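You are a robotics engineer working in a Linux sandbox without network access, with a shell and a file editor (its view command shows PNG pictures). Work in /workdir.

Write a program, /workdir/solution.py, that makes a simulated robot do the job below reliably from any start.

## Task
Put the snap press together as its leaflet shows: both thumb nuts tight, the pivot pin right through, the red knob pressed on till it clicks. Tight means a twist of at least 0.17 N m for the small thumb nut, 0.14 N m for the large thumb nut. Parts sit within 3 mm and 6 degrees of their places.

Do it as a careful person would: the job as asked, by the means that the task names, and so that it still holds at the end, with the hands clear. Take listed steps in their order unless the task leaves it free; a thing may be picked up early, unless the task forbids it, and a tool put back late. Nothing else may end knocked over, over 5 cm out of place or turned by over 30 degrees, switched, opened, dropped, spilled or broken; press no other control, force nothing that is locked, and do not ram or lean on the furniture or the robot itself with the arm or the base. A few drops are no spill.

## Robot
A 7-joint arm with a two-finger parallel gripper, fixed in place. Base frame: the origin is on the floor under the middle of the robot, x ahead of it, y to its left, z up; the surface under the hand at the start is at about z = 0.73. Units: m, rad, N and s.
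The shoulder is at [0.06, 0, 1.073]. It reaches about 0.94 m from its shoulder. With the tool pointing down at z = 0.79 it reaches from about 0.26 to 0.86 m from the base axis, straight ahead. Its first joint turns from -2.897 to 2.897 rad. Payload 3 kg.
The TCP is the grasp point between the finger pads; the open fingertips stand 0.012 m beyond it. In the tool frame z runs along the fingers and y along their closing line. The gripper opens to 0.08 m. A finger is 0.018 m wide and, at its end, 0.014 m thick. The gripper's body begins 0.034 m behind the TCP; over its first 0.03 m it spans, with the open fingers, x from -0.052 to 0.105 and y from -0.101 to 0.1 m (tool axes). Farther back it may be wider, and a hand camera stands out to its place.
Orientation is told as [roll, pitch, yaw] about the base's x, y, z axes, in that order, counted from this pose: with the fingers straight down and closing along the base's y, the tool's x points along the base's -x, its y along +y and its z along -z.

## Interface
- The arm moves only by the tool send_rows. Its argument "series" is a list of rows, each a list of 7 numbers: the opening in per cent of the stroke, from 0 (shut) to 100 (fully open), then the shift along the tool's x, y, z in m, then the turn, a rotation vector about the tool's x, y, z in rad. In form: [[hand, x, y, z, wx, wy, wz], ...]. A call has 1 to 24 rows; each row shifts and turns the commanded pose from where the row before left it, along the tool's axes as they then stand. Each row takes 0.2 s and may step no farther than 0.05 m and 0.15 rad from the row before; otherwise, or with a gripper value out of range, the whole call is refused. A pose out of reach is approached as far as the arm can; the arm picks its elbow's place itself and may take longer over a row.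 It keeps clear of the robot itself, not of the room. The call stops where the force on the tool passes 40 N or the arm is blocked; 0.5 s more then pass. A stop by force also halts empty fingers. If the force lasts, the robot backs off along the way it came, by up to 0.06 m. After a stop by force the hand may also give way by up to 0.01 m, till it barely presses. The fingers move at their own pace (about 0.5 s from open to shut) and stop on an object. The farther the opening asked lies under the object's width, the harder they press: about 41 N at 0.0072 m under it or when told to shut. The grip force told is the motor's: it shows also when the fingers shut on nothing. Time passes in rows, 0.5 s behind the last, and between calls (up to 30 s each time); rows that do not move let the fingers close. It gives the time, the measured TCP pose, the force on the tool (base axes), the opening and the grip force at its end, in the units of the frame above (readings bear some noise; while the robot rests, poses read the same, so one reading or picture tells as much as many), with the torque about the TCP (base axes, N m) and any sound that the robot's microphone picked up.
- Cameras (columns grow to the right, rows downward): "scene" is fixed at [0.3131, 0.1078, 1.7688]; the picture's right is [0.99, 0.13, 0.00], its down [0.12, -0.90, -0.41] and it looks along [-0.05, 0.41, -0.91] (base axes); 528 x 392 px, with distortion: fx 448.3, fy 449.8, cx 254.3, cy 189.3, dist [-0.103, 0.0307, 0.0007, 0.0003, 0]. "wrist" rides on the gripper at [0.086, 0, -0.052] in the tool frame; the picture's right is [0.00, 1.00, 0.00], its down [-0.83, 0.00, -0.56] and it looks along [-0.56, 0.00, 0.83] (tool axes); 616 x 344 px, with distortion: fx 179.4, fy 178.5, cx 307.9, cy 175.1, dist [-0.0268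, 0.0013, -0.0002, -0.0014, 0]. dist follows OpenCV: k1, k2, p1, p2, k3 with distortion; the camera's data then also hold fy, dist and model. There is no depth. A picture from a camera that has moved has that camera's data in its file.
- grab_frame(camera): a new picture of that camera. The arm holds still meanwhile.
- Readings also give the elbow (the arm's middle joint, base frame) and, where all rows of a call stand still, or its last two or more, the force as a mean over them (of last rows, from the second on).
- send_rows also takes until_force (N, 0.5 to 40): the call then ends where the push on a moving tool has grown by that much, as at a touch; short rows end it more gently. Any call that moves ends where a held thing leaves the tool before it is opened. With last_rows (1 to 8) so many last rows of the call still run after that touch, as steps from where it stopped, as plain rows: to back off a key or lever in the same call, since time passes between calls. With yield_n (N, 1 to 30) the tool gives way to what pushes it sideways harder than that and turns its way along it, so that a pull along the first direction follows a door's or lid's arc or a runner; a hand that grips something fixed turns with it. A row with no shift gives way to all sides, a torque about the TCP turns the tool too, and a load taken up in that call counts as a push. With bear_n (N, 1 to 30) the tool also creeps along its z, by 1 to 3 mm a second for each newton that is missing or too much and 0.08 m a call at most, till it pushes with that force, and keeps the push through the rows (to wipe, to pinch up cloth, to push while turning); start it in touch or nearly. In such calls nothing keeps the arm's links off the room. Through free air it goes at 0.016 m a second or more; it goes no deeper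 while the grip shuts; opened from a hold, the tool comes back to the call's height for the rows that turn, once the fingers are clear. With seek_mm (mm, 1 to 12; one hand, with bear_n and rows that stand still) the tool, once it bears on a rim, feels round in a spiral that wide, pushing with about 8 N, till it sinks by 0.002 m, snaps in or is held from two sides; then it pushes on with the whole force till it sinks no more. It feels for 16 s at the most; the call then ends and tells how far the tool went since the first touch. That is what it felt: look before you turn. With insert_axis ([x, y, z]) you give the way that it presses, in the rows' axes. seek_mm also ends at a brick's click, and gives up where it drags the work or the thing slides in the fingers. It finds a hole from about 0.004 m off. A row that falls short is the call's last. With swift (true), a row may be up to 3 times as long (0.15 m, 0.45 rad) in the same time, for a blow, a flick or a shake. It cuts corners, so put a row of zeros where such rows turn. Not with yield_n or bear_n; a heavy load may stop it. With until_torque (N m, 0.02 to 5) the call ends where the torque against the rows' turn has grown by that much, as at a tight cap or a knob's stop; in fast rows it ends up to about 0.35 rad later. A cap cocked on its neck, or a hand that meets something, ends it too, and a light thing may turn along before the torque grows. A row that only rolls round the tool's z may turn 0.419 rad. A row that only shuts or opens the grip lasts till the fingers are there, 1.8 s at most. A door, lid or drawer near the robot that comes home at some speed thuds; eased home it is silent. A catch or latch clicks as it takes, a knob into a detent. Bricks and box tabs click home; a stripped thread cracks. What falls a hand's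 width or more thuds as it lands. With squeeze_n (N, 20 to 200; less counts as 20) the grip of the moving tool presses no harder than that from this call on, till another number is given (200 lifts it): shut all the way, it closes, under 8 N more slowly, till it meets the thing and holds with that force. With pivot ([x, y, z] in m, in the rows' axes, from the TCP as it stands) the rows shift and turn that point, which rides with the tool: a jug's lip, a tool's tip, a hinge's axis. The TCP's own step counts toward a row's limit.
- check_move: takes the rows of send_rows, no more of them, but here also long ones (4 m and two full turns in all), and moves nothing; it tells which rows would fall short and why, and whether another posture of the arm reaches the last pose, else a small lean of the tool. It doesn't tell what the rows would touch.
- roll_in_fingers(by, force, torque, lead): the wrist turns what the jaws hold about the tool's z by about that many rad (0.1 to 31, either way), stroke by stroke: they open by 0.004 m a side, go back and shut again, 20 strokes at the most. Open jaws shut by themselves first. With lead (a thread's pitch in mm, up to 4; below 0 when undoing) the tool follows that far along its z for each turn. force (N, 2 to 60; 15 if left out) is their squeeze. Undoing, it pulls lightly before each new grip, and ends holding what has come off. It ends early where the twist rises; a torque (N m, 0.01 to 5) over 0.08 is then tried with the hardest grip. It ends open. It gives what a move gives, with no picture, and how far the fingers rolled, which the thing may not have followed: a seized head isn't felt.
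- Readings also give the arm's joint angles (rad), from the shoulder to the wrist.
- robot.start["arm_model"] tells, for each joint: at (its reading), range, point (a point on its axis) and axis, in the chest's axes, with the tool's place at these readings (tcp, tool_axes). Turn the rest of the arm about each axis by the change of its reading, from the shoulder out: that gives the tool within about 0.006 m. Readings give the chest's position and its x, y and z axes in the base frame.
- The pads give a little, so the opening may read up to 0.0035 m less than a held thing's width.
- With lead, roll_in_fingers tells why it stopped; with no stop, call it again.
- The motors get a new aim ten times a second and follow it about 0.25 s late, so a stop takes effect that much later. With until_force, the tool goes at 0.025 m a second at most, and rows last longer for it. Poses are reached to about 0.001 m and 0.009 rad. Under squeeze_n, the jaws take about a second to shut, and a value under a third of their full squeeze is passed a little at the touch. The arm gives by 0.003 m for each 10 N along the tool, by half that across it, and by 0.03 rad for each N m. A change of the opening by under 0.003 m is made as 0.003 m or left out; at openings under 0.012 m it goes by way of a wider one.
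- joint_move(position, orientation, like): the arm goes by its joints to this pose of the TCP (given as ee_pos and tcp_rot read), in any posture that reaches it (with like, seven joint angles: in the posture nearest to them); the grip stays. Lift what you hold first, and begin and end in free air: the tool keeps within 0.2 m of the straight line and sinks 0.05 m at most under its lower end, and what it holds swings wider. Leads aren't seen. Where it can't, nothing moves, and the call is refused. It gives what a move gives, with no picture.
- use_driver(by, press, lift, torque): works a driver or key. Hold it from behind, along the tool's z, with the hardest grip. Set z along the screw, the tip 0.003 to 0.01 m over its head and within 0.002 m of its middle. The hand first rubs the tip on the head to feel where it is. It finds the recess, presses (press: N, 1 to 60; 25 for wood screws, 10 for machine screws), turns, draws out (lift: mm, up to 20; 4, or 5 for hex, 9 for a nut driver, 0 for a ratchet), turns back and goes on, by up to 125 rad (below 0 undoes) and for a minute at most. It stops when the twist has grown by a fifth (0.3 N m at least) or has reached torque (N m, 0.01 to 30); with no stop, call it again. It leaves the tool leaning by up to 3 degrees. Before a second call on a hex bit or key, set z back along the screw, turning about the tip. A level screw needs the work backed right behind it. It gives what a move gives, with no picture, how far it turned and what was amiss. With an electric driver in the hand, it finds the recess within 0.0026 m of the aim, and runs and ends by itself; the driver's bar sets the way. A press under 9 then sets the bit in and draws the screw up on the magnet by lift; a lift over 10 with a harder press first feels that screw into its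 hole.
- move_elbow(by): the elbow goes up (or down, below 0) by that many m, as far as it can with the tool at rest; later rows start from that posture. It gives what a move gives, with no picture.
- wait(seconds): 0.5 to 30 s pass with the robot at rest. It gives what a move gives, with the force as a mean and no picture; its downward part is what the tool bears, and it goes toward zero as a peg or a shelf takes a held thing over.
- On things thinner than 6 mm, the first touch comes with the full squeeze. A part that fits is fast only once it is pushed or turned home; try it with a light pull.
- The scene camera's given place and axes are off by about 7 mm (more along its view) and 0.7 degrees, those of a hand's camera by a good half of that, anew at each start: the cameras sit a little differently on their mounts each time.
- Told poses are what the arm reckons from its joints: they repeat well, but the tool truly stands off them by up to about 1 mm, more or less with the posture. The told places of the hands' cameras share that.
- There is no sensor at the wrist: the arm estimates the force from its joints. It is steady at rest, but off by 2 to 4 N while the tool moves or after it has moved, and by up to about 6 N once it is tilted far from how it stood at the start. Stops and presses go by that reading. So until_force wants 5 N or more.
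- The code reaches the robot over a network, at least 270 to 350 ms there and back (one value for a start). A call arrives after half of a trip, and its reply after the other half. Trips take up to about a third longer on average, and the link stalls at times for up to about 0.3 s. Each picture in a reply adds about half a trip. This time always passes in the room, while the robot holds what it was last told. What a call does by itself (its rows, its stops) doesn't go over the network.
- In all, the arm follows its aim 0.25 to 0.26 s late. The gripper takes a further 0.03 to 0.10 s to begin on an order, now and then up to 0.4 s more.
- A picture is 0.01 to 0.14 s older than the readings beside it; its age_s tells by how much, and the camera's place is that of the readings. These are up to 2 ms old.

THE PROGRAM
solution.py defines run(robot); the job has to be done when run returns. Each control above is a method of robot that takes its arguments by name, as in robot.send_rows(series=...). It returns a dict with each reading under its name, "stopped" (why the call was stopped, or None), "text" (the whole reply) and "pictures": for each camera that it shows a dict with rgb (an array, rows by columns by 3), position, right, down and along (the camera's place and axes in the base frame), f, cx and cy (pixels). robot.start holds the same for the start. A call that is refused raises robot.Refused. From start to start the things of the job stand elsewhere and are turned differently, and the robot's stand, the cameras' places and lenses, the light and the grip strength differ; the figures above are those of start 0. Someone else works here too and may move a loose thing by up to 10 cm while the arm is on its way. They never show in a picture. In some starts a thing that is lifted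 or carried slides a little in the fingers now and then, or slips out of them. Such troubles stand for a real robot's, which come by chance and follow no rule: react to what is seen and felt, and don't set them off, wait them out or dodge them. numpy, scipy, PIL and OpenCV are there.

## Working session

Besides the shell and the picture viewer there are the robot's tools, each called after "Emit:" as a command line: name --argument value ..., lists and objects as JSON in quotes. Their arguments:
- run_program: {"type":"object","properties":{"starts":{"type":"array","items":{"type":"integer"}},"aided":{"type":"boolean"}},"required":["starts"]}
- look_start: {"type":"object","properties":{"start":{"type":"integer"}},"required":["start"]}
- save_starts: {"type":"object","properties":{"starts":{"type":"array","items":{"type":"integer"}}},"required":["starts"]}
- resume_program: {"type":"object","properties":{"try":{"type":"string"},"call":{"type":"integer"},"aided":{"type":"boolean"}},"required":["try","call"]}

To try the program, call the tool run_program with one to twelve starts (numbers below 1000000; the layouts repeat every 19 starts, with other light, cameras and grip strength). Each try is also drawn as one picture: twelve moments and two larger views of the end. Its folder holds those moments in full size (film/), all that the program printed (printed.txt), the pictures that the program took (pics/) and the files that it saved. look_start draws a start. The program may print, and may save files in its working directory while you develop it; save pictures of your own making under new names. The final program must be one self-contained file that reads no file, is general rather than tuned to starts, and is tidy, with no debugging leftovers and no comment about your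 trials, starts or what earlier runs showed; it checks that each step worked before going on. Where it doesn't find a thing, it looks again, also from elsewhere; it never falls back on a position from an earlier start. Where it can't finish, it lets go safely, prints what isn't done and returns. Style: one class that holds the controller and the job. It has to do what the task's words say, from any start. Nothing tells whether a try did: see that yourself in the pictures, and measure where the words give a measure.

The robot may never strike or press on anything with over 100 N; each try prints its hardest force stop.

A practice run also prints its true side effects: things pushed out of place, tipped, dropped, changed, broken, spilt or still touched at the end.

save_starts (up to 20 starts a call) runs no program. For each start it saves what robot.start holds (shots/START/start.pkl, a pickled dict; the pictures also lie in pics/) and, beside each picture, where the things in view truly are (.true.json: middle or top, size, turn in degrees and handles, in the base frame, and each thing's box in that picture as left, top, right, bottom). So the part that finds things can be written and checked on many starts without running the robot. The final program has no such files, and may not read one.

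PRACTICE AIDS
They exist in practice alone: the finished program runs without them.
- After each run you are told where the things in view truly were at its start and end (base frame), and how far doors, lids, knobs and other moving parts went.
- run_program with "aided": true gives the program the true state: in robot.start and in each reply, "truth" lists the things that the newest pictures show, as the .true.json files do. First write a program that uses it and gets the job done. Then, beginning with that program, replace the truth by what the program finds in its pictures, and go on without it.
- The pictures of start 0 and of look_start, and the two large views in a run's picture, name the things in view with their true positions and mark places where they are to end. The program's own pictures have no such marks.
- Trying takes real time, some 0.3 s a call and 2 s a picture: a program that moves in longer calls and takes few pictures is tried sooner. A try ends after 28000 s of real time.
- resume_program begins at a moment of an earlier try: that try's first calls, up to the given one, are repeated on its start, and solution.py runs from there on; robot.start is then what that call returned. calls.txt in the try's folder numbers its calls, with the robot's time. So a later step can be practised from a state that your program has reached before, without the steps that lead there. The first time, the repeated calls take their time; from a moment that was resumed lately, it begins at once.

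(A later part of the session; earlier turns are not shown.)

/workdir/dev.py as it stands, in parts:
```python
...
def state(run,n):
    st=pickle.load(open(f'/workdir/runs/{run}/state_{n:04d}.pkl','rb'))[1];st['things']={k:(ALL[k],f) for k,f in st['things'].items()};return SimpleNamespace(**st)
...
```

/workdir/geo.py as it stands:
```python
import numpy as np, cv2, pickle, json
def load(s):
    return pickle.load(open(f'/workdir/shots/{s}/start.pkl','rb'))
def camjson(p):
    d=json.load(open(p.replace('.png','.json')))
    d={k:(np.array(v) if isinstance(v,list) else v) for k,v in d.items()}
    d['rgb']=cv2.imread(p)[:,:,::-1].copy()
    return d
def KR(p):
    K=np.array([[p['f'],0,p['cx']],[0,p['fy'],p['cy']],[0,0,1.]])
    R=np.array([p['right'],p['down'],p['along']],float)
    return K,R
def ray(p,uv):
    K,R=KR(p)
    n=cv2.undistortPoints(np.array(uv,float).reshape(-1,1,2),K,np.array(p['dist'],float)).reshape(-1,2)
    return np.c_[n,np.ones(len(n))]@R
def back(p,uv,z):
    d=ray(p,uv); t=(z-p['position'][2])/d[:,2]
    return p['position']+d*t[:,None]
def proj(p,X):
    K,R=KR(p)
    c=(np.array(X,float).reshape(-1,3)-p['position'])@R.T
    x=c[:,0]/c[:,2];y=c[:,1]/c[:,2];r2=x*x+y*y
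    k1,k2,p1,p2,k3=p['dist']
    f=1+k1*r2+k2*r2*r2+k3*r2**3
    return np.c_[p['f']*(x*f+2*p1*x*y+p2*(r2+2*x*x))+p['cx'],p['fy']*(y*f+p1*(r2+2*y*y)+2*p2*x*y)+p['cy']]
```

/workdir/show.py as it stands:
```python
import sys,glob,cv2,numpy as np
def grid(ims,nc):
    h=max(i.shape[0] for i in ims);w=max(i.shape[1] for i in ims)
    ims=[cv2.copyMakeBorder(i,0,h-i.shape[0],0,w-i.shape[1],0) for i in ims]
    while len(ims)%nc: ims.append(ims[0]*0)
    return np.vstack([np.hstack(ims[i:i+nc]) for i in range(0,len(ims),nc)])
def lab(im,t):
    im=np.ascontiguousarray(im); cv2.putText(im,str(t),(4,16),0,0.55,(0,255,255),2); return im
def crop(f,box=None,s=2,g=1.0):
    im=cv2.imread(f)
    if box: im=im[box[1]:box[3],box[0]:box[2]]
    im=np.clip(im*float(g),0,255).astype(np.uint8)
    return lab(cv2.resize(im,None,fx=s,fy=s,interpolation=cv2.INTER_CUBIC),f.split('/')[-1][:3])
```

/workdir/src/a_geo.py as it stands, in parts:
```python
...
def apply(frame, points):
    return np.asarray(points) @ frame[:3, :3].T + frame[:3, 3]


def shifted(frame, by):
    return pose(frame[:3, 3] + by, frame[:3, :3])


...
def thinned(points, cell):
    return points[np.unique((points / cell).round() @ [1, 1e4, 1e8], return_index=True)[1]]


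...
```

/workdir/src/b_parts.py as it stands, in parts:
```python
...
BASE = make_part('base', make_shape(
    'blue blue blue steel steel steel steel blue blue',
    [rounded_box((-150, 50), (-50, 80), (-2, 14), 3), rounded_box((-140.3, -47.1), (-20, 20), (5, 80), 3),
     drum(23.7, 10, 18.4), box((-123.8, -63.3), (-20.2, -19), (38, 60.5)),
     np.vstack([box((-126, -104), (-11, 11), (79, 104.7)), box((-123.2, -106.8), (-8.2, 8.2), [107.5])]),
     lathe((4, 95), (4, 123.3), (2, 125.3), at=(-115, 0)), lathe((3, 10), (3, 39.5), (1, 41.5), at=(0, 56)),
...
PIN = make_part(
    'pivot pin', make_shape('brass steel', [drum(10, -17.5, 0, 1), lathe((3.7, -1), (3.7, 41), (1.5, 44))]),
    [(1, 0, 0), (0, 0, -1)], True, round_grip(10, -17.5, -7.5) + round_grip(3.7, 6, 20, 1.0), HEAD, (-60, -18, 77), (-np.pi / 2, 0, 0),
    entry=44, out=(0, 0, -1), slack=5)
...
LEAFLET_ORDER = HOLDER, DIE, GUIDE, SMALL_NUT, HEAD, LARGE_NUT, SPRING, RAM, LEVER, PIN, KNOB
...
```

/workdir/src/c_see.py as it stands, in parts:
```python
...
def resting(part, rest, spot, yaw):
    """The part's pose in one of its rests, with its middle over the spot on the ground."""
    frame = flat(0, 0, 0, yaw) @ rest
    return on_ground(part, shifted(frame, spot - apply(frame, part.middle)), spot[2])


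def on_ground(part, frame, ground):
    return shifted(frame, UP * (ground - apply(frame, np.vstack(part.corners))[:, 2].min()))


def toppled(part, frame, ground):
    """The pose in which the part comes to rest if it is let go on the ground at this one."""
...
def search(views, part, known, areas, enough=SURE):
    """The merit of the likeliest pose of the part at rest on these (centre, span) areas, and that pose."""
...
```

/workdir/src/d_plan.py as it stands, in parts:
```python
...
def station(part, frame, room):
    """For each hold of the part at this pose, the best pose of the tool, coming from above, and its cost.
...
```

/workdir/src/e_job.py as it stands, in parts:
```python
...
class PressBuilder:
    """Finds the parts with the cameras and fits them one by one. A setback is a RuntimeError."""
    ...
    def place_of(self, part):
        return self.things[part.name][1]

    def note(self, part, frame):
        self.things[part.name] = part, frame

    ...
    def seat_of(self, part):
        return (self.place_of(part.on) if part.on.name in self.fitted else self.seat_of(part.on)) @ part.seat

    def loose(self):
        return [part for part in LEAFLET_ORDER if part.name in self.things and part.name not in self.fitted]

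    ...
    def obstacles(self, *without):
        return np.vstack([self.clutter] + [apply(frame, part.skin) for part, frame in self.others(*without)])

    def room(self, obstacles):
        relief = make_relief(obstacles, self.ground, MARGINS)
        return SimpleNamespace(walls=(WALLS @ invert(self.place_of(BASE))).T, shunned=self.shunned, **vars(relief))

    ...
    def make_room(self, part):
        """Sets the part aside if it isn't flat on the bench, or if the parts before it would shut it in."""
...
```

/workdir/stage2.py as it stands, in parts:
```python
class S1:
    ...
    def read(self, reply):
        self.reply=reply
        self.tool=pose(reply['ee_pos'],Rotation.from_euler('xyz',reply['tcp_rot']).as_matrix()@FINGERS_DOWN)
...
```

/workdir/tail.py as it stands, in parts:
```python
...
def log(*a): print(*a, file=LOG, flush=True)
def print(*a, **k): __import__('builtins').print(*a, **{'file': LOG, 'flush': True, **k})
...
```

Emit:
run_program --starts '[92,77,78,79,80,81,82,83,84,85,86,87]'

```text
start 92: the program ran to its end; ended at 1189 s after 500 calls; force stops 0; side effects: none; picture: runs/032_start92/film.png
truly, at the start (base frame, m): die holder middle [0.248, 0.508, 0.74], turned 13.0 degrees; lower die middle [0.514, 0.412, 0.741], turned 48.0 degrees; hem guide middle [0.294, 0.616, 0.743], turned 162.0 degrees; press head middle [0.158, 0.609, 0.774], turned -37.0 degrees; return spring middle [0.644, 0.475, 0.743], turned 32.0 degrees; press ram middle [0.53, 0.632, 0.772], turned 139.0 degrees; press lever middle [0.748, 0.453, 0.745], turned -43.0 degrees; pivot pin middle [0.711, 0.396, 0.76], turned -41.0 degrees; small thumb nut middle [0.405, 0.441, 0.739], turned 87.0 degrees; large thumb nut middle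 [0.372, 0.383, 0.739], turned -6.0 degrees; palm knob middle [0.55, 0.316, 0.743], turned -168.0 degrees
truly, at the end (base frame, m): die holder middle [0.524, 0.503, 0.754], turned -61.0 degrees; hem guide middle [0.56, 0.538, 0.757], turned -45.0 degrees; press head middle [0.481, 0.545, 0.855], turned -45.0 degrees; press ram middle [0.524, 0.502, 0.833], turned -95.0 degrees; press lever middle [0.535, 0.49, 0.889], turned -45.0 degrees; pivot pin middle [0.478, 0.54, 0.887], turned -45.0 degrees; small thumb nut middle [0.563, 0.542, 0.765], turned -85.0 degrees; large thumb nut middle [0.442, 0.583, 0.847], turned 54.0 degrees; palm knob middle [0.587, 0.438, 0.904], turned -78.0 degrees; tool stand middle [0.691, 0.413, 0.753], turned -41.0 degrees; snap press leaflet middle [0.696, 0.679, 0.863], turned -45.0 degrees; cone seat middle [0.808, 0.225, 0.735], turned -45.0 degrees; cone seat middle [0.871, 0.288, 0.735], turned -45.0 degrees

start 77: the program ran to its end; ended at 975 s after 450 calls; force stops 0; side effects: none; picture: runs/032_start77/film.png
truly, at the start (base frame, m): die holder middle [0.717, 0.227, 0.74], turned 112.0 degrees; lower die middle [0.495, 0.02, 0.741], turned -108.0 degrees; hem guide middle [0.547, 0.121, 0.743], turned -173.0 degrees; press head middle [0.599, 0.418, 0.774], turned 24.0 degrees; return spring middle [0.77, -0.131, 0.743], turned 149.0 degrees; press ram middle [0.586, -0.271, 0.772], turned 3.0 degrees; press lever middle [0.589, -0.14, 0.745], turned -76.0 degrees; pivot pin middle [0.685, -0.293, 0.76], turned -106.0 degrees; small thumb nut middle [0.548, 0.196, 0.739], turned -113.0 degrees; large thumb nut middle [0.555, 0.013, 0.739], turned 112.0 degrees; palm knob middle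 [0.442, -0.212, 0.743], turned -117.0 degrees
truly, at the end (base frame, m): die holder middle [0.675, -0.015, 0.754], turned -69.0 degrees; lower die middle [0.676, -0.015, 0.764], turned -153.0 degrees; hem guide middle [0.726, -0.015, 0.757], turned -89.0 degrees; press head middle [0.675, 0.045, 0.855], turned -90.0 degrees; return spring middle [0.676, -0.015, 0.85], turned -134.0 degrees; press ram middle [0.675, -0.015, 0.833], turned 48.0 degrees; press lever middle [0.675, -0.032, 0.889], turned -91.0 degrees; pivot pin middle [0.67, 0.043, 0.886], turned -89.0 degrees; small thumb nut middle [0.731, -0.015, 0.765], turned -166.0 degrees; large thumb nut middle [0.675, 0.1, 0.847], turned -146.0 degrees; palm knob middle [0.674, -0.105, 0.905], turned -28.0 degrees; tool stand middle [0.691, -0.268, 0.753], turned -106.0 degrees; snap press leaflet middle [0.918, 0.01, 0.863], turned -90.0 degrees; cone seat middle [0.68, -0.412, 0.735], turned -90.0 degrees; cone seat middle [0.77, -0.412, 0.735], turned -90.0 degrees

start 78: the program ran to its end; ended at 991 s after 461 calls; force stops 0; side effects: none; picture: runs/032_start78/film.png
truly, at the start (base frame, m): die holder middle [0.568, -0.047, 0.74], turned 59.0 degrees; lower die middle [0.369, -0.13, 0.741], turned 48.0 degrees; hem guide middle [0.569, 0.317, 0.743], turned 129.0 degrees; press head middle [0.638, 0.186, 0.774], turned -107.0 degrees; return spring middle [0.484, 0.009, 0.743], turned -43.0 degrees; press ram middle [0.573, -0.186, 0.772], turned -105.0 degrees; press lever middle [0.552, -0.384, 0.745], turned -33.0 degrees; pivot pin middle [0.702, -0.265, 0.76], turned -87.0 degrees; small thumb nut middle [0.503, 0.076, 0.739], turned 50.0 degrees; large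 thumb nut middle [0.516, -0.179, 0.739], turned -72.0 degrees; palm knob middle [0.597, -0.112, 0.743], turned 42.0 degrees
truly, at the end (base frame, m): die holder middle [0.675, -0.065, 0.754], turned -16.0 degrees; hem guide middle [0.727, -0.064, 0.757], turned -90.0 degrees; press head middle [0.675, -0.005, 0.855], turned -90.0 degrees; return spring middle [0.675, -0.065, 0.85], turned -113.0 degrees; press ram middle [0.675, -0.065, 0.833], turned -59.0 degrees; press lever middle [0.675, -0.081, 0.889], turned -90.0 degrees; pivot pin middle [0.67, -0.007, 0.886], turned 82.0 degrees; small thumb nut middle [0.731, -0.065, 0.765], turned 16.0 degrees; palm knob middle [0.675, -0.155, 0.905], turned 101.0 degrees; tool stand middle [0.701, -0.239, 0.753], turned -87.0 degrees; snap press leaflet middle [0.924, 0.033, 0.863], turned -92.0 degrees; cone seat middle [0.68, -0.462, 0.735], turned -90.0 degrees; cone seat middle [0.77, -0.462, 0.735], turned -90.0 degrees

start 79: the program ran to its end; ended at 1429 s after 526 calls; force stops 0; side effects: none; picture: runs/032_start79/film.png
truly, at the start (base frame, m): die holder middle [0.349, 0.675, 0.74], turned 163.0 degrees; lower die middle [0.646, 0.496, 0.741], turned -35.0 degrees; hem guide middle [0.256, 0.648, 0.743], turned -79.0 degrees; press head middle [0.371, 0.811, 0.774], turned 119.0 degrees; return spring middle [0.46, 0.714, 0.743], turned 149.0 degrees; press ram middle [0.399, 0.502, 0.772], turned -33.0 degrees; press lever middle [0.467, 0.322, 0.745], turned -168.0 degrees; pivot pin middle [0.725, 0.363, 0.76], turned -10.0 degrees; small thumb nut middle [0.353, 0.416, 0.739], turned -83.0 degrees; large thumb nut middle [0.442, 0.457, 0.739], turned 149.0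 degrees; palm knob middle [0.618, 0.31, 0.743], turned 45.0 degrees; cone holder middle [0.774, 0.124, 0.75], turned -45.0 degrees
truly, at the end (base frame, m): die holder middle [0.559, 0.538, 0.754], turned -167.0 degrees; lower die middle [0.559, 0.538, 0.764], turned -20.0 degrees; hem guide middle [0.594, 0.573, 0.757], turned -45.0 degrees; press head middle [0.516, 0.58, 0.854], turned -45.0 degrees; return spring middle [0.52, 0.738, 0.743], turned 144.0 degrees; press ram middle [0.399, 0.502, 0.772], turned -33.0 degrees; press lever middle [0.467, 0.322, 0.745], turned -168.0 degrees; pivot pin middle [0.725, 0.363, 0.76], turned -10.0 degrees; small thumb nut middle [0.598, 0.577, 0.765], turned 94.0 degrees; large thumb nut middle [0.477, 0.619, 0.847], turned -31.0 degrees; palm knob middle [0.618, 0.31, 0.743], turned 45.0 degrees; tool stand middle [0.699, 0.367, 0.753], turned -10.0 degrees; cone seat middle [0.843, 0.26, 0.735], turned -45.0 degrees; cone holder middle [0.774, 0.124, 0.75], turned -45.0 degrees; cone seat middle [0.907, 0.324, 0.735], turned -45.0 degrees; cone seat middle [0.866, 0.173, 0.735], turned -45.0 degrees

start 80: the program ran to its end; ended at 969 s after 446 calls; force stops 0; side effects: none; picture: runs/032_start80/film.png
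truly, at the start (base frame, m): die holder middle [0.351, 0.406, 0.74], turned -109.0 degrees; lower die middle [0.751, 0.522, 0.741], turned -121.0 degrees; hem guide middle [0.246, 0.571, 0.743], turned 23.0 degrees; press head middle [0.424, 0.647, 0.774], turned -153.0 degrees; return spring middle [0.732, 0.441, 0.743], turned 143.0 degrees; press ram middle [0.59, 0.479, 0.786], turned -175.0 degrees; press lever middle [0.683, 0.334, 0.745], turned -131.0 degrees; pivot pin middle [0.786, 0.262, 0.76], turned -28.0 degrees; small thumb nut middle [0.359, 0.525, 0.739], turned 50.0 degrees; large thumb nut middle [0.526, 0.415, 0.739], turned 100.0 degrees; palm knob middle [0.646, 0.37, 0.743], turned 81.0 degrees
truly, at the end (base frame, m): die holder middle [0.629, 0.467, 0.754], turned -169.0 degrees; hem guide middle [0.665, 0.502, 0.757], turned -45.0 degrees; press head middle [0.587, 0.509, 0.854], turned -45.0 degrees; return spring middle [0.63, 0.467, 0.85], turned -67.0 degrees; press ram middle [0.63, 0.467, 0.833], turned -175.0 degrees; press lever middle [0.641, 0.455, 0.889], turned -45.0 degrees; pivot pin middle [0.584, 0.504, 0.886], turned -45.0 degrees; small thumb nut middle [0.669, 0.506, 0.765], turned -107.0 degrees; large thumb nut middle [0.548, 0.548, 0.847], turned -5.0 degrees; palm knob middle [0.693, 0.403, 0.905], turned -38.0 degrees; tool stand middle [0.763, 0.274, 0.753], turned -28.0 degrees; snap press leaflet middle [0.763, 0.684, 0.863], turned -45.0 degrees; cone seat middle [0.914, 0.189, 0.735], turned -45.0 degrees; cone seat middle [0.977, 0.253, 0.735], turned -45.0 degrees

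start 81: the program ran to its end; ended at 1335 s after 615 calls; force stops 0; side effects: none; picture: runs/032_start81/film.png
truly, at the start (base frame, m): die holder middle [0.784, 0.054, 0.74], turned -56.0 degrees; lower die middle [0.475, 0.343, 0.741], turned 80.0 degrees; hem guide middle [0.667, 0.257, 0.743], turned 159.0 degrees; press head middle [0.395, 0.154, 0.774], turned -113.0 degrees; return spring middle [0.574, 0.149, 0.743], turned 105.0 degrees; press ram middle [0.71, -0.247, 0.772], turned 73.0 degrees; press lever middle [0.602, -0.205, 0.745], turned 70.0 degrees; pivot pin middle [0.725, -0.168, 0.76], turned -121.0 degrees; small thumb nut middle [0.523, 0.15, 0.739], turned 37.0 degrees; large thumb nut middle [0.494, -0.024, 0.739], turned 11.0 degrees; palm knob middle [0.475, -0.096, 0.743], turned -28.0 degrees
truly, at the end (base frame, m): die holder middle [0.675, 0.035, 0.754], turned 6.0 degrees; hem guide middle [0.727, 0.035, 0.757], turned -90.0 degrees; press head middle [0.675, 0.095, 0.855], turned -90.0 degrees; return spring middle [0.676, 0.035, 0.85], turned -180.0 degrees; press ram middle [0.675, 0.035, 0.833], turned 118.0 degrees; press lever middle [0.676, 0.019, 0.889], turned -90.0 degrees; pivot pin middle [0.67, 0.093, 0.886], turned -90.0 degrees; small thumb nut middle [0.731, 0.035, 0.765], turned -9.0 degrees; large thumb nut middle [0.675, 0.15, 0.847], turned 87.0 degrees; palm knob middle [0.676, -0.055, 0.905], turned 62.0 degrees; tool stand middle [0.738, -0.145, 0.753], turned -121.0 degrees; snap press leaflet middle [0.927, 0.069, 0.863], turned -89.0 degrees; cone seat middle [0.68, -0.362, 0.735], turned -90.0 degrees; cone seat middle [0.77, -0.362, 0.735], turned -90.0 degrees

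start 82: the program ran to its end; ended at 903 s after 414 calls; force stops 0; side effects: none; picture: runs/032_start82/film.png
truly, at the start (base frame, m): die holder middle [0.284, 0.41, 0.74], turned 37.0 degrees; lower die middle [0.528, 0.348, 0.741], turned -112.0 degrees; hem guide middle [0.321, 0.502, 0.743], turned 106.0 degrees; press head middle [0.268, 0.79, 0.774], turned 62.0 degrees; return spring middle [0.423, 0.463, 0.743], turned 65.0 degrees; press ram middle [0.569, 0.601, 0.772], turned 38.0 degrees; press lever middle [0.543, 0.236, 0.745], turned -154.0 degrees; pivot pin middle [0.702, 0.354, 0.76], turned -30.0 degrees; small thumb nut middle [0.462, 0.413, 0.739], turned 168.0 degrees; large thumb nut middle [0.41, 0.387, 0.739], turned 126.0 degrees; palm knob middle [0.655, 0.475, 0.743], turned 93.0 degrees
truly, at the end (base frame, m): die holder middle [0.523, 0.503, 0.754], turned -83.0 degrees; lower die middle [0.524, 0.503, 0.764], turned -67.0 degrees; hem guide middle [0.559, 0.538, 0.757], turned -46.0 degrees; press head middle [0.481, 0.545, 0.855], turned -45.0 degrees; return spring middle [0.524, 0.502, 0.85], turned 140.0 degrees; press ram middle [0.524, 0.502, 0.833], turned -67.0 degrees; press lever middle [0.535, 0.49, 0.889], turned -45.0 degrees; pivot pin middle [0.478, 0.539, 0.886], turned -45.0 degrees; small thumb nut middle [0.563, 0.542, 0.765], turned -64.0 degrees; large thumb nut middle [0.442, 0.583, 0.847], turned -129.0 degrees; palm knob middle [0.587, 0.438, 0.904], turned -116.0 degrees; tool stand middle [0.679, 0.367, 0.753], turned -30.0 degrees; snap press leaflet middle [0.727, 0.644, 0.863], turned -46.0 degrees; cone seat middle [0.808, 0.225, 0.735], turned -45.0 degrees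; cone seat middle [0.871, 0.288, 0.735], turned -45.0 degrees

start 83: the program ran to its end; ended at 987 s after 431 calls; force stops 0; side effects: none; picture: runs/032_start83/film.png
truly, at the start (base frame, m): die holder middle [0.325, 0.653, 0.74], turned -109.0 degrees; lower die middle [0.561, 0.623, 0.741], turned -140.0 degrees; hem guide middle [0.144, 0.632, 0.743], turned 61.0 degrees; press head middle [0.235, 0.81, 0.774], turned -140.0 degrees; return spring middle [0.233, 0.483, 0.743], turned -93.0 degrees; press ram middle [0.557, 0.332, 0.772], turned -160.0 degrees; press lever middle [0.349, 0.413, 0.745], turned 139.0 degrees; pivot pin middle [0.599, 0.405, 0.76], turned -28.0 degrees; small thumb nut middle [0.365, 0.533, 0.739], turned -87.0 degrees; large thumb nut middle [0.436, 0.423, 0.739], turned -160.0 degrees; palm knob middle [0.479, 0.307, 0.743], turned 40.0 degrees; tool stand middle [0.576, 0.417, 0.753], turned -28.0 degrees
truly, at the end (base frame, m): die holder middle [0.488, 0.538, 0.754], turned 26.0 degrees; hem guide middle [0.524, 0.574, 0.757], turned -45.0 degrees; press head middle [0.446, 0.58, 0.855], turned -45.0 degrees; press ram middle [0.489, 0.537, 0.833], turned -130.0 degrees; press lever middle [0.499, 0.525, 0.889], turned -45.0 degrees; pivot pin middle [0.442, 0.575, 0.887], turned -46.0 degrees; small thumb nut middle [0.528, 0.577, 0.765], turned -124.0 degrees; large thumb nut middle [0.407, 0.619, 0.847], turned -159.0 degrees; palm knob middle [0.551, 0.472, 0.905], turned 128.0 degrees; tool stand middle [0.576, 0.417, 0.753], turned -28.0 degrees; snap press leaflet middle [0.635, 0.735, 0.863], turned -45.0 degrees; cone seat middle [0.772, 0.26, 0.735], turned -45.0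 degrees

start 84: the program ran to its end; ended at 898 s after 413 calls; force stops 0; side effects: none; picture: runs/032_start84/film.png
truly, at the start (base frame, m): die holder middle [0.457, 0.063, 0.74], turned -58.0 degrees; lower die middle [0.716, 0.297, 0.741], turned 74.0 degrees; hem guide middle [0.775, 0.134, 0.743], turned 115.0 degrees; press head middle [0.548, 0.255, 0.774], turned -19.0 degrees; return spring middle [0.68, -0.245, 0.743], turned -118.0 degrees; press ram middle [0.619, -0.013, 0.772], turned 80.0 degrees; press lever middle [0.549, -0.225, 0.745], turned 175.0 degrees; pivot pin middle [0.774, -0.231, 0.76], turned -70.0 degrees; small thumb nut middle [0.666, 0.153, 0.739], turned -108.0 degrees; large thumb nut middle [0.544, -0.107, 0.739], turned 6.0 degrees; palm knob middle [0.612, -0.082, 0.743], turned 14.0 degrees
truly, at the end (base frame, m): die holder middle [0.725, -0.064, 0.754], turned -148.0 degrees; hem guide middle [0.777, -0.065, 0.757], turned -90.0 degrees; press head middle [0.725, -0.005, 0.855], turned -90.0 degrees; return spring middle [0.726, -0.065, 0.85], turned -56.0 degrees; press ram middle [0.725, -0.065, 0.833], turned 95.0 degrees; press lever middle [0.725, -0.081, 0.889], turned -90.0 degrees; pivot pin middle [0.72, -0.007, 0.886], turned -89.0 degrees; small thumb nut middle [0.781, -0.065, 0.765], turned 158.0 degrees; large thumb nut middle [0.725, 0.05, 0.847], turned 66.0 degrees; palm knob middle [0.725, -0.155, 0.904], turned 88.0 degrees; tool stand middle [0.765, -0.206, 0.753], turned -70.0 degrees; snap press leaflet middle [0.969, -0.054, 0.863], turned -88.0 degrees; cone seat middle [0.73, -0.462, 0.735], turned -90.0 degrees

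start 85: the program ran to its end; ended at 971 s after 449 calls; force stops 0; side effects: none; picture: runs/032_start85/film.png
truly, at the start (base frame, m): die holder middle [0.584, 0.124, 0.74], turned -28.0 degrees; lower die middle [0.447, -0.081, 0.741], turned -179.0 degrees; hem guide middle [0.704, 0.213, 0.743], turned 6.0 degrees; press head middle [0.75, 0.322, 0.774], turned -8.0 degrees; return spring middle [0.546, 0.029, 0.743], turned -118.0 degrees; press ram middle [0.558, -0.031, 0.772], turned -149.0 degrees; press lever middle [0.661, -0.116, 0.745], turned 2.0 degrees; pivot pin middle [0.603, -0.284, 0.76], turned -129.0 degrees; small thumb nut middle [0.502, 0.053, 0.739], turned -176.0 degrees; large thumb nut middle [0.51, -0.104, 0.739], turned 160.0 degrees; palm knob middle [0.378, -0.101, 0.743], turned -39.0 degrees
truly, at the end (base frame, m): die holder middle [0.675, -0.015, 0.754], turned 77.0 degrees; hem guide middle [0.726, -0.015, 0.757], turned -90.0 degrees; press head middle [0.675, 0.045, 0.855], turned -90.0 degrees; press ram middle [0.676, -0.015, 0.833], turned 151.0 degrees; press lever middle [0.675, -0.032, 0.889], turned -90.0 degrees; pivot pin middle [0.67, 0.043, 0.886], turned -90.0 degrees; small thumb nut middle [0.731, -0.015, 0.765], turned 179.0 degrees; large thumb nut middle [0.675, 0.1, 0.847], turned -135.0 degrees; palm knob middle [0.675, -0.105, 0.905], turned 66.0 degrees; tool stand middle [0.62, -0.264, 0.753], turned -129.0 degrees; snap press leaflet middle [0.915, 0.058, 0.863], turned -88.0 degrees; cone seat middle [0.68, -0.412, 0.735], turned -90.0 degrees; cone seat middle [0.77, -0.412, 0.735], turned -90.0 degrees

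start 86: the program ran to its end; ended at 962 s after 432 calls; force stops 0; side effects: none; picture: runs/032_start86/film.png
truly, at the start (base frame, m): die holder middle [0.331, 0.63, 0.74], turned -85.0 degrees; lower die middle [0.467, 0.373, 0.741], turned 61.0 degrees; hem guide middle [0.22, 0.667, 0.743], turned 137.0 degrees; press head middle [0.33, 0.733, 0.774], turned -39.0 degrees; return spring middle [0.459, 0.706, 0.743], turned 9.0 degrees; press ram middle [0.756, 0.308, 0.772], turned 167.0 degrees; press lever middle [0.53, 0.261, 0.745], turned -131.0 degrees; pivot pin middle [0.762, 0.406, 0.76], turned -26.0 degrees; small thumb nut middle [0.43, 0.404, 0.739], turned 148.0 degrees; large thumb nut middle [0.361, 0.308, 0.739], turned -27.0 degrees; palm knob middle [0.604, 0.431, 0.743], turned 90.0 degrees
truly, at the end (base frame, m): die holder middle [0.524, 0.502, 0.754], turned -70.0 degrees; lower die middle [0.524, 0.503, 0.764], turned 62.0 degrees; hem guide middle [0.559, 0.539, 0.757], turned -45.0 degrees; press head middle [0.481, 0.545, 0.855], turned -45.0 degrees; return spring middle [0.524, 0.502, 0.85], turned -8.0 degrees; press ram middle [0.524, 0.502, 0.833], turned -164.0 degrees; press lever middle [0.534, 0.489, 0.889], turned -46.0 degrees; pivot pin middle [0.478, 0.539, 0.887], turned -46.0 degrees; small thumb nut middle [0.563, 0.542, 0.765], turned 127.0 degrees; large thumb nut middle [0.442, 0.583, 0.847], turned 48.0 degrees; palm knob middle [0.586, 0.436, 0.904], turned 105.0 degrees; tool stand middle [0.739, 0.417, 0.753], turned -26.0 degrees; snap press leaflet middle [0.716, 0.669, 0.863], turned -46.0 degrees; cone seat middle [0.808, 0.225, 0.735], turned -45.0 degrees; cone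 seat middle [0.871, 0.288, 0.735], turned -45.0 degrees

start 87: the program ran to its end; ended at 935 s after 434 calls; force stops 0; side effects: none; picture: runs/032_start87/film.png
truly, at the start (base frame, m): die holder middle [0.176, 0.515, 0.74], turned 80.0 degrees; lower die middle [0.41, 0.508, 0.741], turned 61.0 degrees; hem guide middle [0.161, 0.654, 0.743], turned -103.0 degrees; press head middle [0.402, 0.667, 0.774], turned -103.0 degrees; return spring middle [0.533, 0.331, 0.743], turned 150.0 degrees; press ram middle [0.751, 0.421, 0.772], turned 82.0 degrees; press lever middle [0.682, 0.208, 0.745], turned 136.0 degrees; pivot pin middle [0.672, 0.327, 0.76], turned -33.0 degrees; small thumb nut middle [0.398, 0.456, 0.739], turned 62.0 degrees; large thumb nut middle [0.472, 0.394, 0.739], turned -169.0 degrees; palm knob middle [0.415, 0.269, 0.743], turned 7.0 degrees
truly, at the end (base frame, m): die holder middle [0.559, 0.466, 0.754], turned -59.0 degrees; hem guide middle [0.594, 0.502, 0.757], turned -44.0 degrees; press head middle [0.516, 0.509, 0.855], turned -45.0 degrees; return spring middle [0.559, 0.466, 0.85], turned -151.0 degrees; press ram middle [0.559, 0.467, 0.833], turned 158.0 degrees; press lever middle [0.571, 0.455, 0.889], turned -45.0 degrees; pivot pin middle [0.514, 0.504, 0.887], turned -45.0 degrees; small thumb nut middle [0.598, 0.506, 0.765], turned 25.0 degrees; large thumb nut middle [0.477, 0.548, 0.847], turned -139.0 degrees; palm knob middle [0.624, 0.404, 0.905], turned 82.0 degrees; tool stand middle [0.65, 0.342, 0.753], turned -33.0 degrees; snap press leaflet middle [0.667, 0.69, 0.863], turned -42.0 degrees; cone seat middle [0.843, 0.189, 0.735], turned -45.0 degrees; cone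 seat middle [0.907, 0.253, 0.735], turned -45.0 degrees
```

```bash
cd /workdir; for d in runs/032_*; do echo "-- ${d#runs/032_} $(grep -E '^Setback|^Not done|^The press' $d/log.txt | cut -c1-110 | uniq -c | tr -s ' ' | tr '\n' ';')"; done
```

```text
-- start77  1 Setback: the die holder slipped out of the fingers; 1 The press is put together.;
-- start78  1 Setback: the pivot pin is not where it was; 1 The press is put together.;
-- start79  1 Setback: the return spring is not where it was; 1 Setback: the return spring is not gripped as meant; 6 Setback: the return spring lies where the hand cannot get at it; 1 Not done: fit the return spring, fit the press ram, fit the press lever, fit the pivot pin, push through the p;
-- start80  1 The press is put together.;
-- start81  1 Setback: the die holder is not where it was; 1 The press is put together.;
-- start82  1 The press is put together.;
-- start83  1 Setback: the press lever slipped out of the fingers; 1 The press is put together.;
-- start84  1 The press is put together.;
-- start85  1 Setback: the large thumb nut is not where it was; 1 The press is put together.;
-- start86  1 The press is put together.;
-- start87  1 The press is put together.;
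-- start92  1 Setback: the lower die is not where it was; 1 Setback: the press lever is not where it was; 1 The press is put together.;
```

```bash
cd /workdir && n=$(grep -n "== fit return spring" runs/032_start79/log.txt | head -1 | cut -d: -f1); sed -n "$n,+75p" runs/032_start79/log.txt | grep -v -E 'track|!!|colour|advance' | cut -c1-170; grep -E "search return spring" runs/025_start41/log.txt | tail -2; grep -E "search return spring|== park" runs/032_start79/log.txt | head -3;  grep -E "^== park|not where" runs/02[4-7]*_start{22,41,60}/log.txt 2>/dev/null | cut -c1-120
```

```text
== fit return spring state 289
 plan return spring: cost 3.83 w19 hold [ 0.79  0.79 28.71] goal [  0.15  -0.22 107.99][  0.    0.  -74.8] lean 5 heading 60 (0.3s)
 parking return spring: cost 3.94 w19 hold [ 0.79  0.79 28.71] goal [-240.   -240.     -0.15][ 0.1  0.1 60.1] lean 5 heading -165 (0.6s)
  #290 t688 18  p=[-194.65   53.83   69.45] F=[-0.8 -1.1 -0.7] Tz=-0.01 w=29.0/0  
    fit return spring s=0.15 d(tool)=[ 1.86  0.15 -0.22] r=[ 0. -0. -0.] -> [-194.51   54.38   -0.34][   0.4    2.3 -115.2]
Setback: the return spring is not where it was
== recover  state 292
  #293 t692 3  p=[-194.44   53.62   68.95] F=[-1.  -1.  -0.8] Tz=0.00 w=38.9/0  
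  #294 t693 4  p=[-193.78   54.02  118.35] F=[-0.7 -0.  -1.2] Tz=0.14 w=38.9/0  
== find return spring state 294
  #295 t697 14  p=[-167.3   -39.28  139.37] F=[-0.8 -1.1 -1. ] Tz=0.06 w=79.6/0  
  #298 t703 19  p=[-166.85  -39.29  157.67] F=[-1.5 -0.2 -0.1] Tz=-0.05 w=79.6/0  
  #301 t710 19  p=[-167.83  -39.58  158.17] F=[-0.4 -0.8 -1.1] Tz=-0.02 w=79.6/0  
    search return spring 1.77 [-151.05  117.67    8.37][ 85.7  55.7 -87.4] 0.6s
    rummage return spring 1.29 [-220.9   298.58   39.16][ 4.5 91.9  3.9] 8.6s
  #304 t726 24  p=[ 188.44 -186.31  214.35] F=[-0.9 -0.9 -0.1] Tz=0.12 w=79.6/0  
  #305 t728 4  p=[ 220.99 -199.28  219.58] F=[-0.5 -0.4 -1.3] Tz=0.06 w=79.6/0  
  #308 t734 18  p=[ -39.43 -199.72  220.37] F=[-1.6 -0.8 -0.7] Tz=0.06 w=79.6/0  
  #311 t740 18  p=[-300.14 -200.58  220.85] F=[-1.8 -2.2 -0.1] Tz=-0.01 w=79.6/0  
  #314 t747 20  p=[-59.69  -0.33 200.28] F=[-1.1  0.1 -1.4] Tz=-0.01 w=79.6/0  
  #317 t752 14  p=[-40.82   0.61 200.55] F=[-0.8 -0.  -0.7] Tz=0.10 w=79.6/0  
  #320 t758 16  p=[-59.62   0.16 200.08] F=[-1.7 -0.6 -0.5] Tz=0.07 w=79.6/0  
  #323 t764 17  p=[-300.06  -80.88  240.4 ] F=[-0.6 -1.2 -1.2] Tz=0.04 w=79.6/0  
  #326 t770 17  p=[-39.64 -79.87 240.01] F=[-1.7  0.4 -1.5] Tz=-0.07 w=79.6/0  
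  #329 t776 17  p=[220.43 -79.08 239.03] F=[-2.9 -1.5 -1.5] Tz=-0.05 w=79.6/0  
    search return spring 2.35 [-157.01  102.96   -0.22][ 0.1  0.1 45.1] 3.7s
    rummage return spring 2.28 [-156.8   103.12   25.06][-116.8 -134.5    0.3] 12.2s
== fit return spring state 331
 plan return spring: cost 50.01 w19 hold [-0.  -0.  22.8] goal [  0.15  -0.22 107.99][  -0.     0.  -179.8] lean 0 heading -270 (0.1s)
 parking return spring: cost 50.13 w19 hold [ 0.6  -0.   22.74] goal [-240.   -240.     -0.15][  0.1   0.  135.1] lean 5 heading -315 (0.3s)
 parking return spring: cost 50.13 w19 hold [ 0.6  -0.   22.74] goal [-240.   -240.     -0.15][  0.1   0.  135.1] lean 5 heading -315 (0.3s)
== fetch return spring state 331
  #332 t812 24  p=[-138.31   79.21  115.86] F=[-2.8 -0.4 -1.4] Tz=-0.14 w=27.8/0  
  #333 t814 4  p=[-155.17   86.34   67.49] F=[-1.1 -0.3 -0.8] Tz=0.01 w=27.8/0  
    fit return spring s=0.81 d(tool)=[0.21 0.68 0.28] r=[ 0. -0. -0.] -> [-156.41  103.43   -0.19][ 0.1  0.1 45.1]
  #336 t817 1  p=[-154.28   87.55   52.49] F=[-1.8 -0.1 -2.6] Tz=-0.08 w=27.8/0  
  #337 t819 7 {'until_force': 7} p=[-154.25   86.08   28.29] F=[-4.2  1.8 -1.4] Tz=-0.12 w=27.8/0  
    fit return spring s=0.72 d(tool)=[-0.07 -0.02 -0.01] r=[-0. -0. -0.] -> [-156.41  103.36   -0.21][ 0.1  0.1 45.1]
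  #340 t824 6  p=[-153.48   87.14   28.49] F=[-3.6  2.6 -3.3] Tz=-0.20 w=12.2/0  
  #341 t825 3  p=[-153.19   87.     28.39] F=[-3.6  2.8 -3.7] Tz=-0.20 w=0.0/23  
Setback: the return spring is not gripped as meant
== recover  state 341
  #342 t827 3  p=[-153.19   87.     28.39] F=[-3.7  2.8 -3.8] Tz=-0.21 w=0.0/22  
  #343 t828 4  p=[-153.31   86.91   77.59] F=[-2.1  0.1 -2.1] Tz=-0.08 w=0.0/23  
== find return spring state 343
  #344 t834 24  p=[-137.21   17.17  169.33] F=[-0.9  0.4 -1.8] Tz=-0.05 w=80.0/0  
  #345 t838 16  p=[-126.98  -29.62  157.9 ] F=[-0.8  0.3 -0.4] Tz=0.04 w=80.0/0  
  #348 t844 19  p=[-126.47  -30.06  199.9 ] F=[-1.4 -1.6 -0.8] Tz=0.03 w=80.0/0  
  #351 t851 19  p=[-126.33  -30.06  199.7 ] F=[-1.6  1.4 -1. ] Tz=0.03 w=80.0/0  
    search return spring 2.22 [-169.85  114.2    -0.15][ 0.1  0.1 45.1] 0.3s
    rummage return spring 2.07 [-169.72  113.12   26.42][-117.5 -131.9   -4.4] 11.1s
== fit return spring state 353
 plan return spring: cost 50.01 w19 hold [ 0.   0.  22.8] goal [  0.15  -0.22 107.99][  -0.     0.  -179.8] lean 0 heading -270 (0.2s)
 parking return spring: cost 50.13 w19 hold [ 0.6   0.   22.74] goal [-240.   -240.     -0.15][  0.1   0.  135.1] lean 5 heading -315 (0.7s)
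 parking return spring: cost 50.13 w19 hold [ 0.6   0.   22.74] goal [-240.   -240.     -0.15][  0.1   0.  135.1] lean 5 heading -315 (0.6s)
== fetch return spring state 353
Setback: the return spring lies where the hand cannot get at it
== recover  state 353
  #354 t884 3  p=[-126.4   -29.99  199.7 ] F=[-1.6  1.3 -1.2] Tz=0.04 w=80.0/0  
  #355 t885 4  p=[-126.45  -30.15  249.9 ] F=[-0.9 -1.1 -1.7] Tz=-0.07 w=80.0/0  
    search return spring 2.43 [-222.89  130.53   -0.56][-0.  -0.  45.1] 1.4s
    search return spring 2.34 [-223.05  130.76   -0.6 ][-0.  -0.  45.1] 1.5s
    search return spring 2.02 [-193.94   54.81   -0.16][ 0.1  0.1 45.1] 2.0s
    search return spring 1.77 [-151.05  117.67    8.37][ 85.7  55.7 -87.4] 0.6s
    search return spring 2.35 [-157.01  102.96   -0.22][ 0.1  0.1 45.1] 3.7s
runs/025_start41/log.txt: !! track return spring  the return spring is not where it was
runs/025_start41/log.txt: !! fit return spring the return spring is not where it was
runs/025_start41/log.txt: !! work  the return spring is not where it was
runs/025_start41/log.txt:Setback: the return spring is not where it was
runs/026_start60/log.txt: !! track palm knob  the palm knob is not where it was
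runs/026_start60/log.txt: !! fit palm knob the palm knob is not where it was
runs/026_start60/log.txt: !! work  the palm knob is not where it was
runs/026_start60/log.txt:Setback: the palm knob is not where it was
```

```bash
cd /workdir && grep -h -A14 "is not where it was" runs/02[4-7]*/log.txt runs/032*/log.txt | head -0; python3 - <<'EOF'
import glob,re,numpy as np
for f in sorted(glob.glob('/workdir/runs/02[4-7]*/log.txt')+glob.glob('/workdir/runs/032*/log.txt')):
    L=open(f).read().split('\n')
    for i,l in enumerate(L):
        if l.startswith(' !! track'):
            name=l[10:].split('  ')[0]
            a=re.search(r'-> \[([^\]]*)\]',L[i-2]);a=np.array(a.group(1).split(),float)
            for m in L[i:]:
                if m.startswith('== fit') or m.startswith('== park'): break
                k=re.match(r'    search '+name+r' (\S+) \[([^\]]*)\]',m)
                if k: b=np.array(k.group(2).split(),float)
            print(f.split('/')[-2][9:],name,a[:2].round(),np.round(np.hypot(*(b-a)[:2])),end='; ')
EOF
cat > t44.py <<'EOF'
exec(open('dev.py').read())
import re
best={}
for d in sorted(glob.glob('runs/0[123]*_start*')):
    if not os.path.exists(d+'/log.txt'): continue
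    L=open(d+'/log.txt').read();m=re.search(r'== (fit|park|roll_over) .* state (\d+)',L)
    if m and int(m.group(2))<60 and os.path.exists(f'{d}/state_{int(m.group(2)):04d}.pkl') and len(state(d[5:],int(m.group(2))).things)==14: best[int(d.split('start')[1])%19]=(d[5:],int(m.group(2)))
rng=np.random.default_rng(0);cases=[];tot=0
for s,(run,n) in sorted(best.items()):
    me=PressBuilder.__new__(PressBuilder);vars(me).update(vars(state(run,n)));me.shunned=[];me.strayed=set()
    me.park=lambda p,r: me.note(p,toppled(p,on_ground(p,r.goal,me.ground),me.ground))
    for p in me.loose(): me.make_room(p)
    for p in LEAFLET_ORDER:
        obs=me.obstacles(p);room=me.room(obs);tree=cKDTree(thinned(obs*[1,1,0],0.003));F0=me.place_of(p)
        if p is PIN: F0=resting(PIN,PIN.rests[0],np.append(F0[:2,3],me.ground),0.3)
        k=0
        for _ in range(60):
            a=rng.uniform(0,6.28);F=shifted(F0,rng.uniform(0.05,0.1)*np.array([np.cos(a),np.sin(a),0]))
            if tree.query(apply(F,p.skin[::7])*[1,1,0])[0].min()<0.012: continue
            k+=1;tot+=1
            if (p.costs+station(p,F,room).costs).min()>=50:
                hard=me.obstacles(*me.loose());
                if (p.costs+station(p,F,me.room(hard)).costs).min()>=50: cases.append((s,p.name,F,np.float32(thinned(hard,0.002)),me.ground,me.place_of(BASE)))
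            if k==10: break
        me.note(p,me.seat_of(p));me.fitted.append(p.name)
print(tot,len(cases),Counter(c[1] for c in cases),Counter(c[0] for c in cases))
pickle.dump(cases,open('hard.pkl','wb'))
EOF
time python3 t44.py
```

```text
31 large thumb nut [  66. -181.] 64.0; 34 die holder [-167. -196.] 74.0; 35 large thumb nut [ -22. -191.] 51.0; 35 pivot pin [208.  45.] 162.0; 36 palm knob [ -21. -170.] 71.0; 38 return spring [152.  99.] 67.0; 41 return spring [-193.   55.] 81.0; 59 press lever [ 148. -112.] 1.0; 60 palm knob [ 202. -117.] 65.0; 68 return spring [  79. -118.] 69.0; 70 lower die [-222. -143.] 87.0; 78 pivot pin [ 291. -315.] 17.0; 79 return spring [-195.   54.] 61.0; 81 die holder [-19. 109.] 30.0; 85 large thumb nut [  87. -163.] 74.0; 92 lower die [ 59. -72.] 78.0; 92 press lever [157. 112.] 0.0; 
Still running in the background as job /tmp/bash_jobs.1000/e3dbf7531a27 (pid 10821).
```

```bash
cd /workdir && grep -B4 "^ !! track press lever" runs/032_start92/log.txt | cut -c1-160; grep -B4 -A22 "^ !! track pivot pin" runs/032_start78/log.txt | grep -v '^  #' | cut -c1-160;  grep -E "pivot pin" runs/032_start78/log.txt | head -4 | cut -c1-160; grep -E "^==|^Setb" runs/032_start81/log.txt | cut -c4-40 | tr '\n' ';'
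```

```text
  #378 t913 7 {'until_force': 7} p=[254.27 109.92  24.38] F=[-0.1 -0.   2.3] Tz=-0.12 w=25.6/0  
    advance -> -0.1
    fit press lever s=0.65 d(tool)=[-0.06  0.46 -0.18] r=[0. 0. 0.] -> [157.24 112.01   0.03][0.1 0.  0.8]
    colour -0.40
 !! track press lever  the press lever is not where it was
    fit pivot pin s=0.31 d(tool)=[-1.3   0.33  0.12] r=[ 0.4 -0.   4.3] -> [ 291.25 -315.07    9.14][ 112.9   25.8 -112.9]
    colour -0.91
 !! track pivot pin  the pivot pin is not where it was
 !! fit pivot pin the pivot pin is not where it was
 !! work  the pivot pin is not where it was
Setback: the pivot pin is not where it was
== recover  state 386
    register 0.90 [-0.1  0.2 -0.4]
    refit press lever s=0.93 d=[ 1.06 -1.54 -0.56] r=[ 0. -0. -1.] -> [-58.93  -0.13 146.35][-0.   1.7 -0.9] 0.3s
    colour 0.88
    seat press lever
    inspect -> 1.1
== find pivot pin state 392
    search pivot pin 2.53 [ 283.03 -300.22    9.15][ 109.9   30.3 -110. ] 1.3s
    rummage pivot pin 2.20 [ 283.   -300.23    9.29][ 111.4   50.1 -119.5] 14.2s
== fit pivot pin state 402
 plan pivot pin: cost 2.47 w20 hold [ -6.41  -0.   -13.06] goal [-59.93 -17.95 156.97][-69.4  69.2  69.4] lean 5 heading -180 (0.1s)
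    search pivot pin 2.49 [200.39  14.39  29.29][-71.4  67.8  71.5] 1.2s
 parking pivot pin: cost 2.35 w20 hold [ -6.41   0.   -13.06] goal [ 291.47 -313.37    9.14][ 110.3   29.7 -110.4] lean 5 heading -240 (0.5s)
== park pivot pin  state 33
    fit pivot pin s=0.84 d(tool)=[-0.47 -0.26 -0.07] r=[0.  0.4 0.3] -> [200.54  14.86  29.49][-71.5  68.3  71.1]
fit die holder state 33;back: the die holder is not where it ;recover  state 36;find die holder state 38;fit die holder state 47;fit lower die state 73;fit hem guide state 94;fit small thumb nut state 116;tighten small thumb nut state 138;fit press head state 383;fit large thumb nut state 405;tighten large thumb nut state 426;fit return spring state 489;fit press ram state 510;fit press lever state 532;fit pivot pin state 559;push_through pivot pin state 581;fit palm knob state 585;press_on  state 602;end state 615;
```

```bash
cd /workdir && tail -20 /tmp/bash_jobs.1000/e3dbf7531a27/stdout | cut -c1-200; cat t44.py; wc -l src/*
```

```text
31 large thumb nut [  66. -181.] 64.0; 34 die holder [-167. -196.] 74.0; 35 large thumb nut [ -22. -191.] 51.0; 35 pivot pin [208.  45.] 162.0; 36 palm knob [ -21. -170.] 71.0; 38 return spring [152. 
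exec(open('dev.py').read())
import re
best={}
for d in sorted(glob.glob('runs/0[123]*_start*')):
    if not os.path.exists(d+'/log.txt'): continue
    L=open(d+'/log.txt').read();m=re.search(r'== (fit|park|roll_over) .* state (\d+)',L)
    if m and int(m.group(2))<60 and os.path.exists(f'{d}/state_{int(m.group(2)):04d}.pkl') and len(state(d[5:],int(m.group(2))).things)==14: best[int(d.split('start')[1])%19]=(d[5:],int(m.group(2)))
rng=np.random.default_rng(0);cases=[];tot=0
for s,(run,n) in sorted(best.items()):
    me=PressBuilder.__new__(PressBuilder);vars(me).update(vars(state(run,n)));me.shunned=[];me.strayed=set()
    me.park=lambda p,r: me.note(p,toppled(p,on_ground(p,r.goal,me.ground),me.ground))
    for p in me.loose(): me.make_room(p)
    for p in LEAFLET_ORDER:
        obs=me.obstacles(p);room=me.room(obs);tree=cKDTree(thinned(obs*[1,1,0],0.003));F0=me.place_of(p)
        if p is PIN: F0=resting(PIN,PIN.rests[0],np.append(F0[:2,3],me.ground),0.3)
        k=0
        for _ in range(60):
            a=rng.uniform(0,6.28);F=shifted(F0,rng.uniform(0.05,0.1)*np.array([np.cos(a),np.sin(a),0]))
            if tree.query(apply(F,p.skin[::7])*[1,1,0])[0].min()<0.012: continue
            k+=1;tot+=1
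            if (p.costs+station(p,F,room).costs).min()>=50:
                hard=me.obstacles(*me.loose());
                if (p.costs+station(p,F,me.room(hard)).costs).min()>=50: cases.append((s,p.name,F,np.float32(thinned(hard,0.002)),me.ground,me.place_of(BASE)))
            if k==10: break
        me.note(p,me.seat_of(p));me.fitted.append(p.name)
print(tot,len(cases),Counter(c[1] for c in cases),Counter(c[0] for c in cases))
pickle.dump(cases,open('hard.pkl','wb'))
  166 src/a_geo.py
  141 src/b_parts.py
  417 src/c_see.py
  219 src/d_plan.py
  688 src/e_job.py
 1631 total
```

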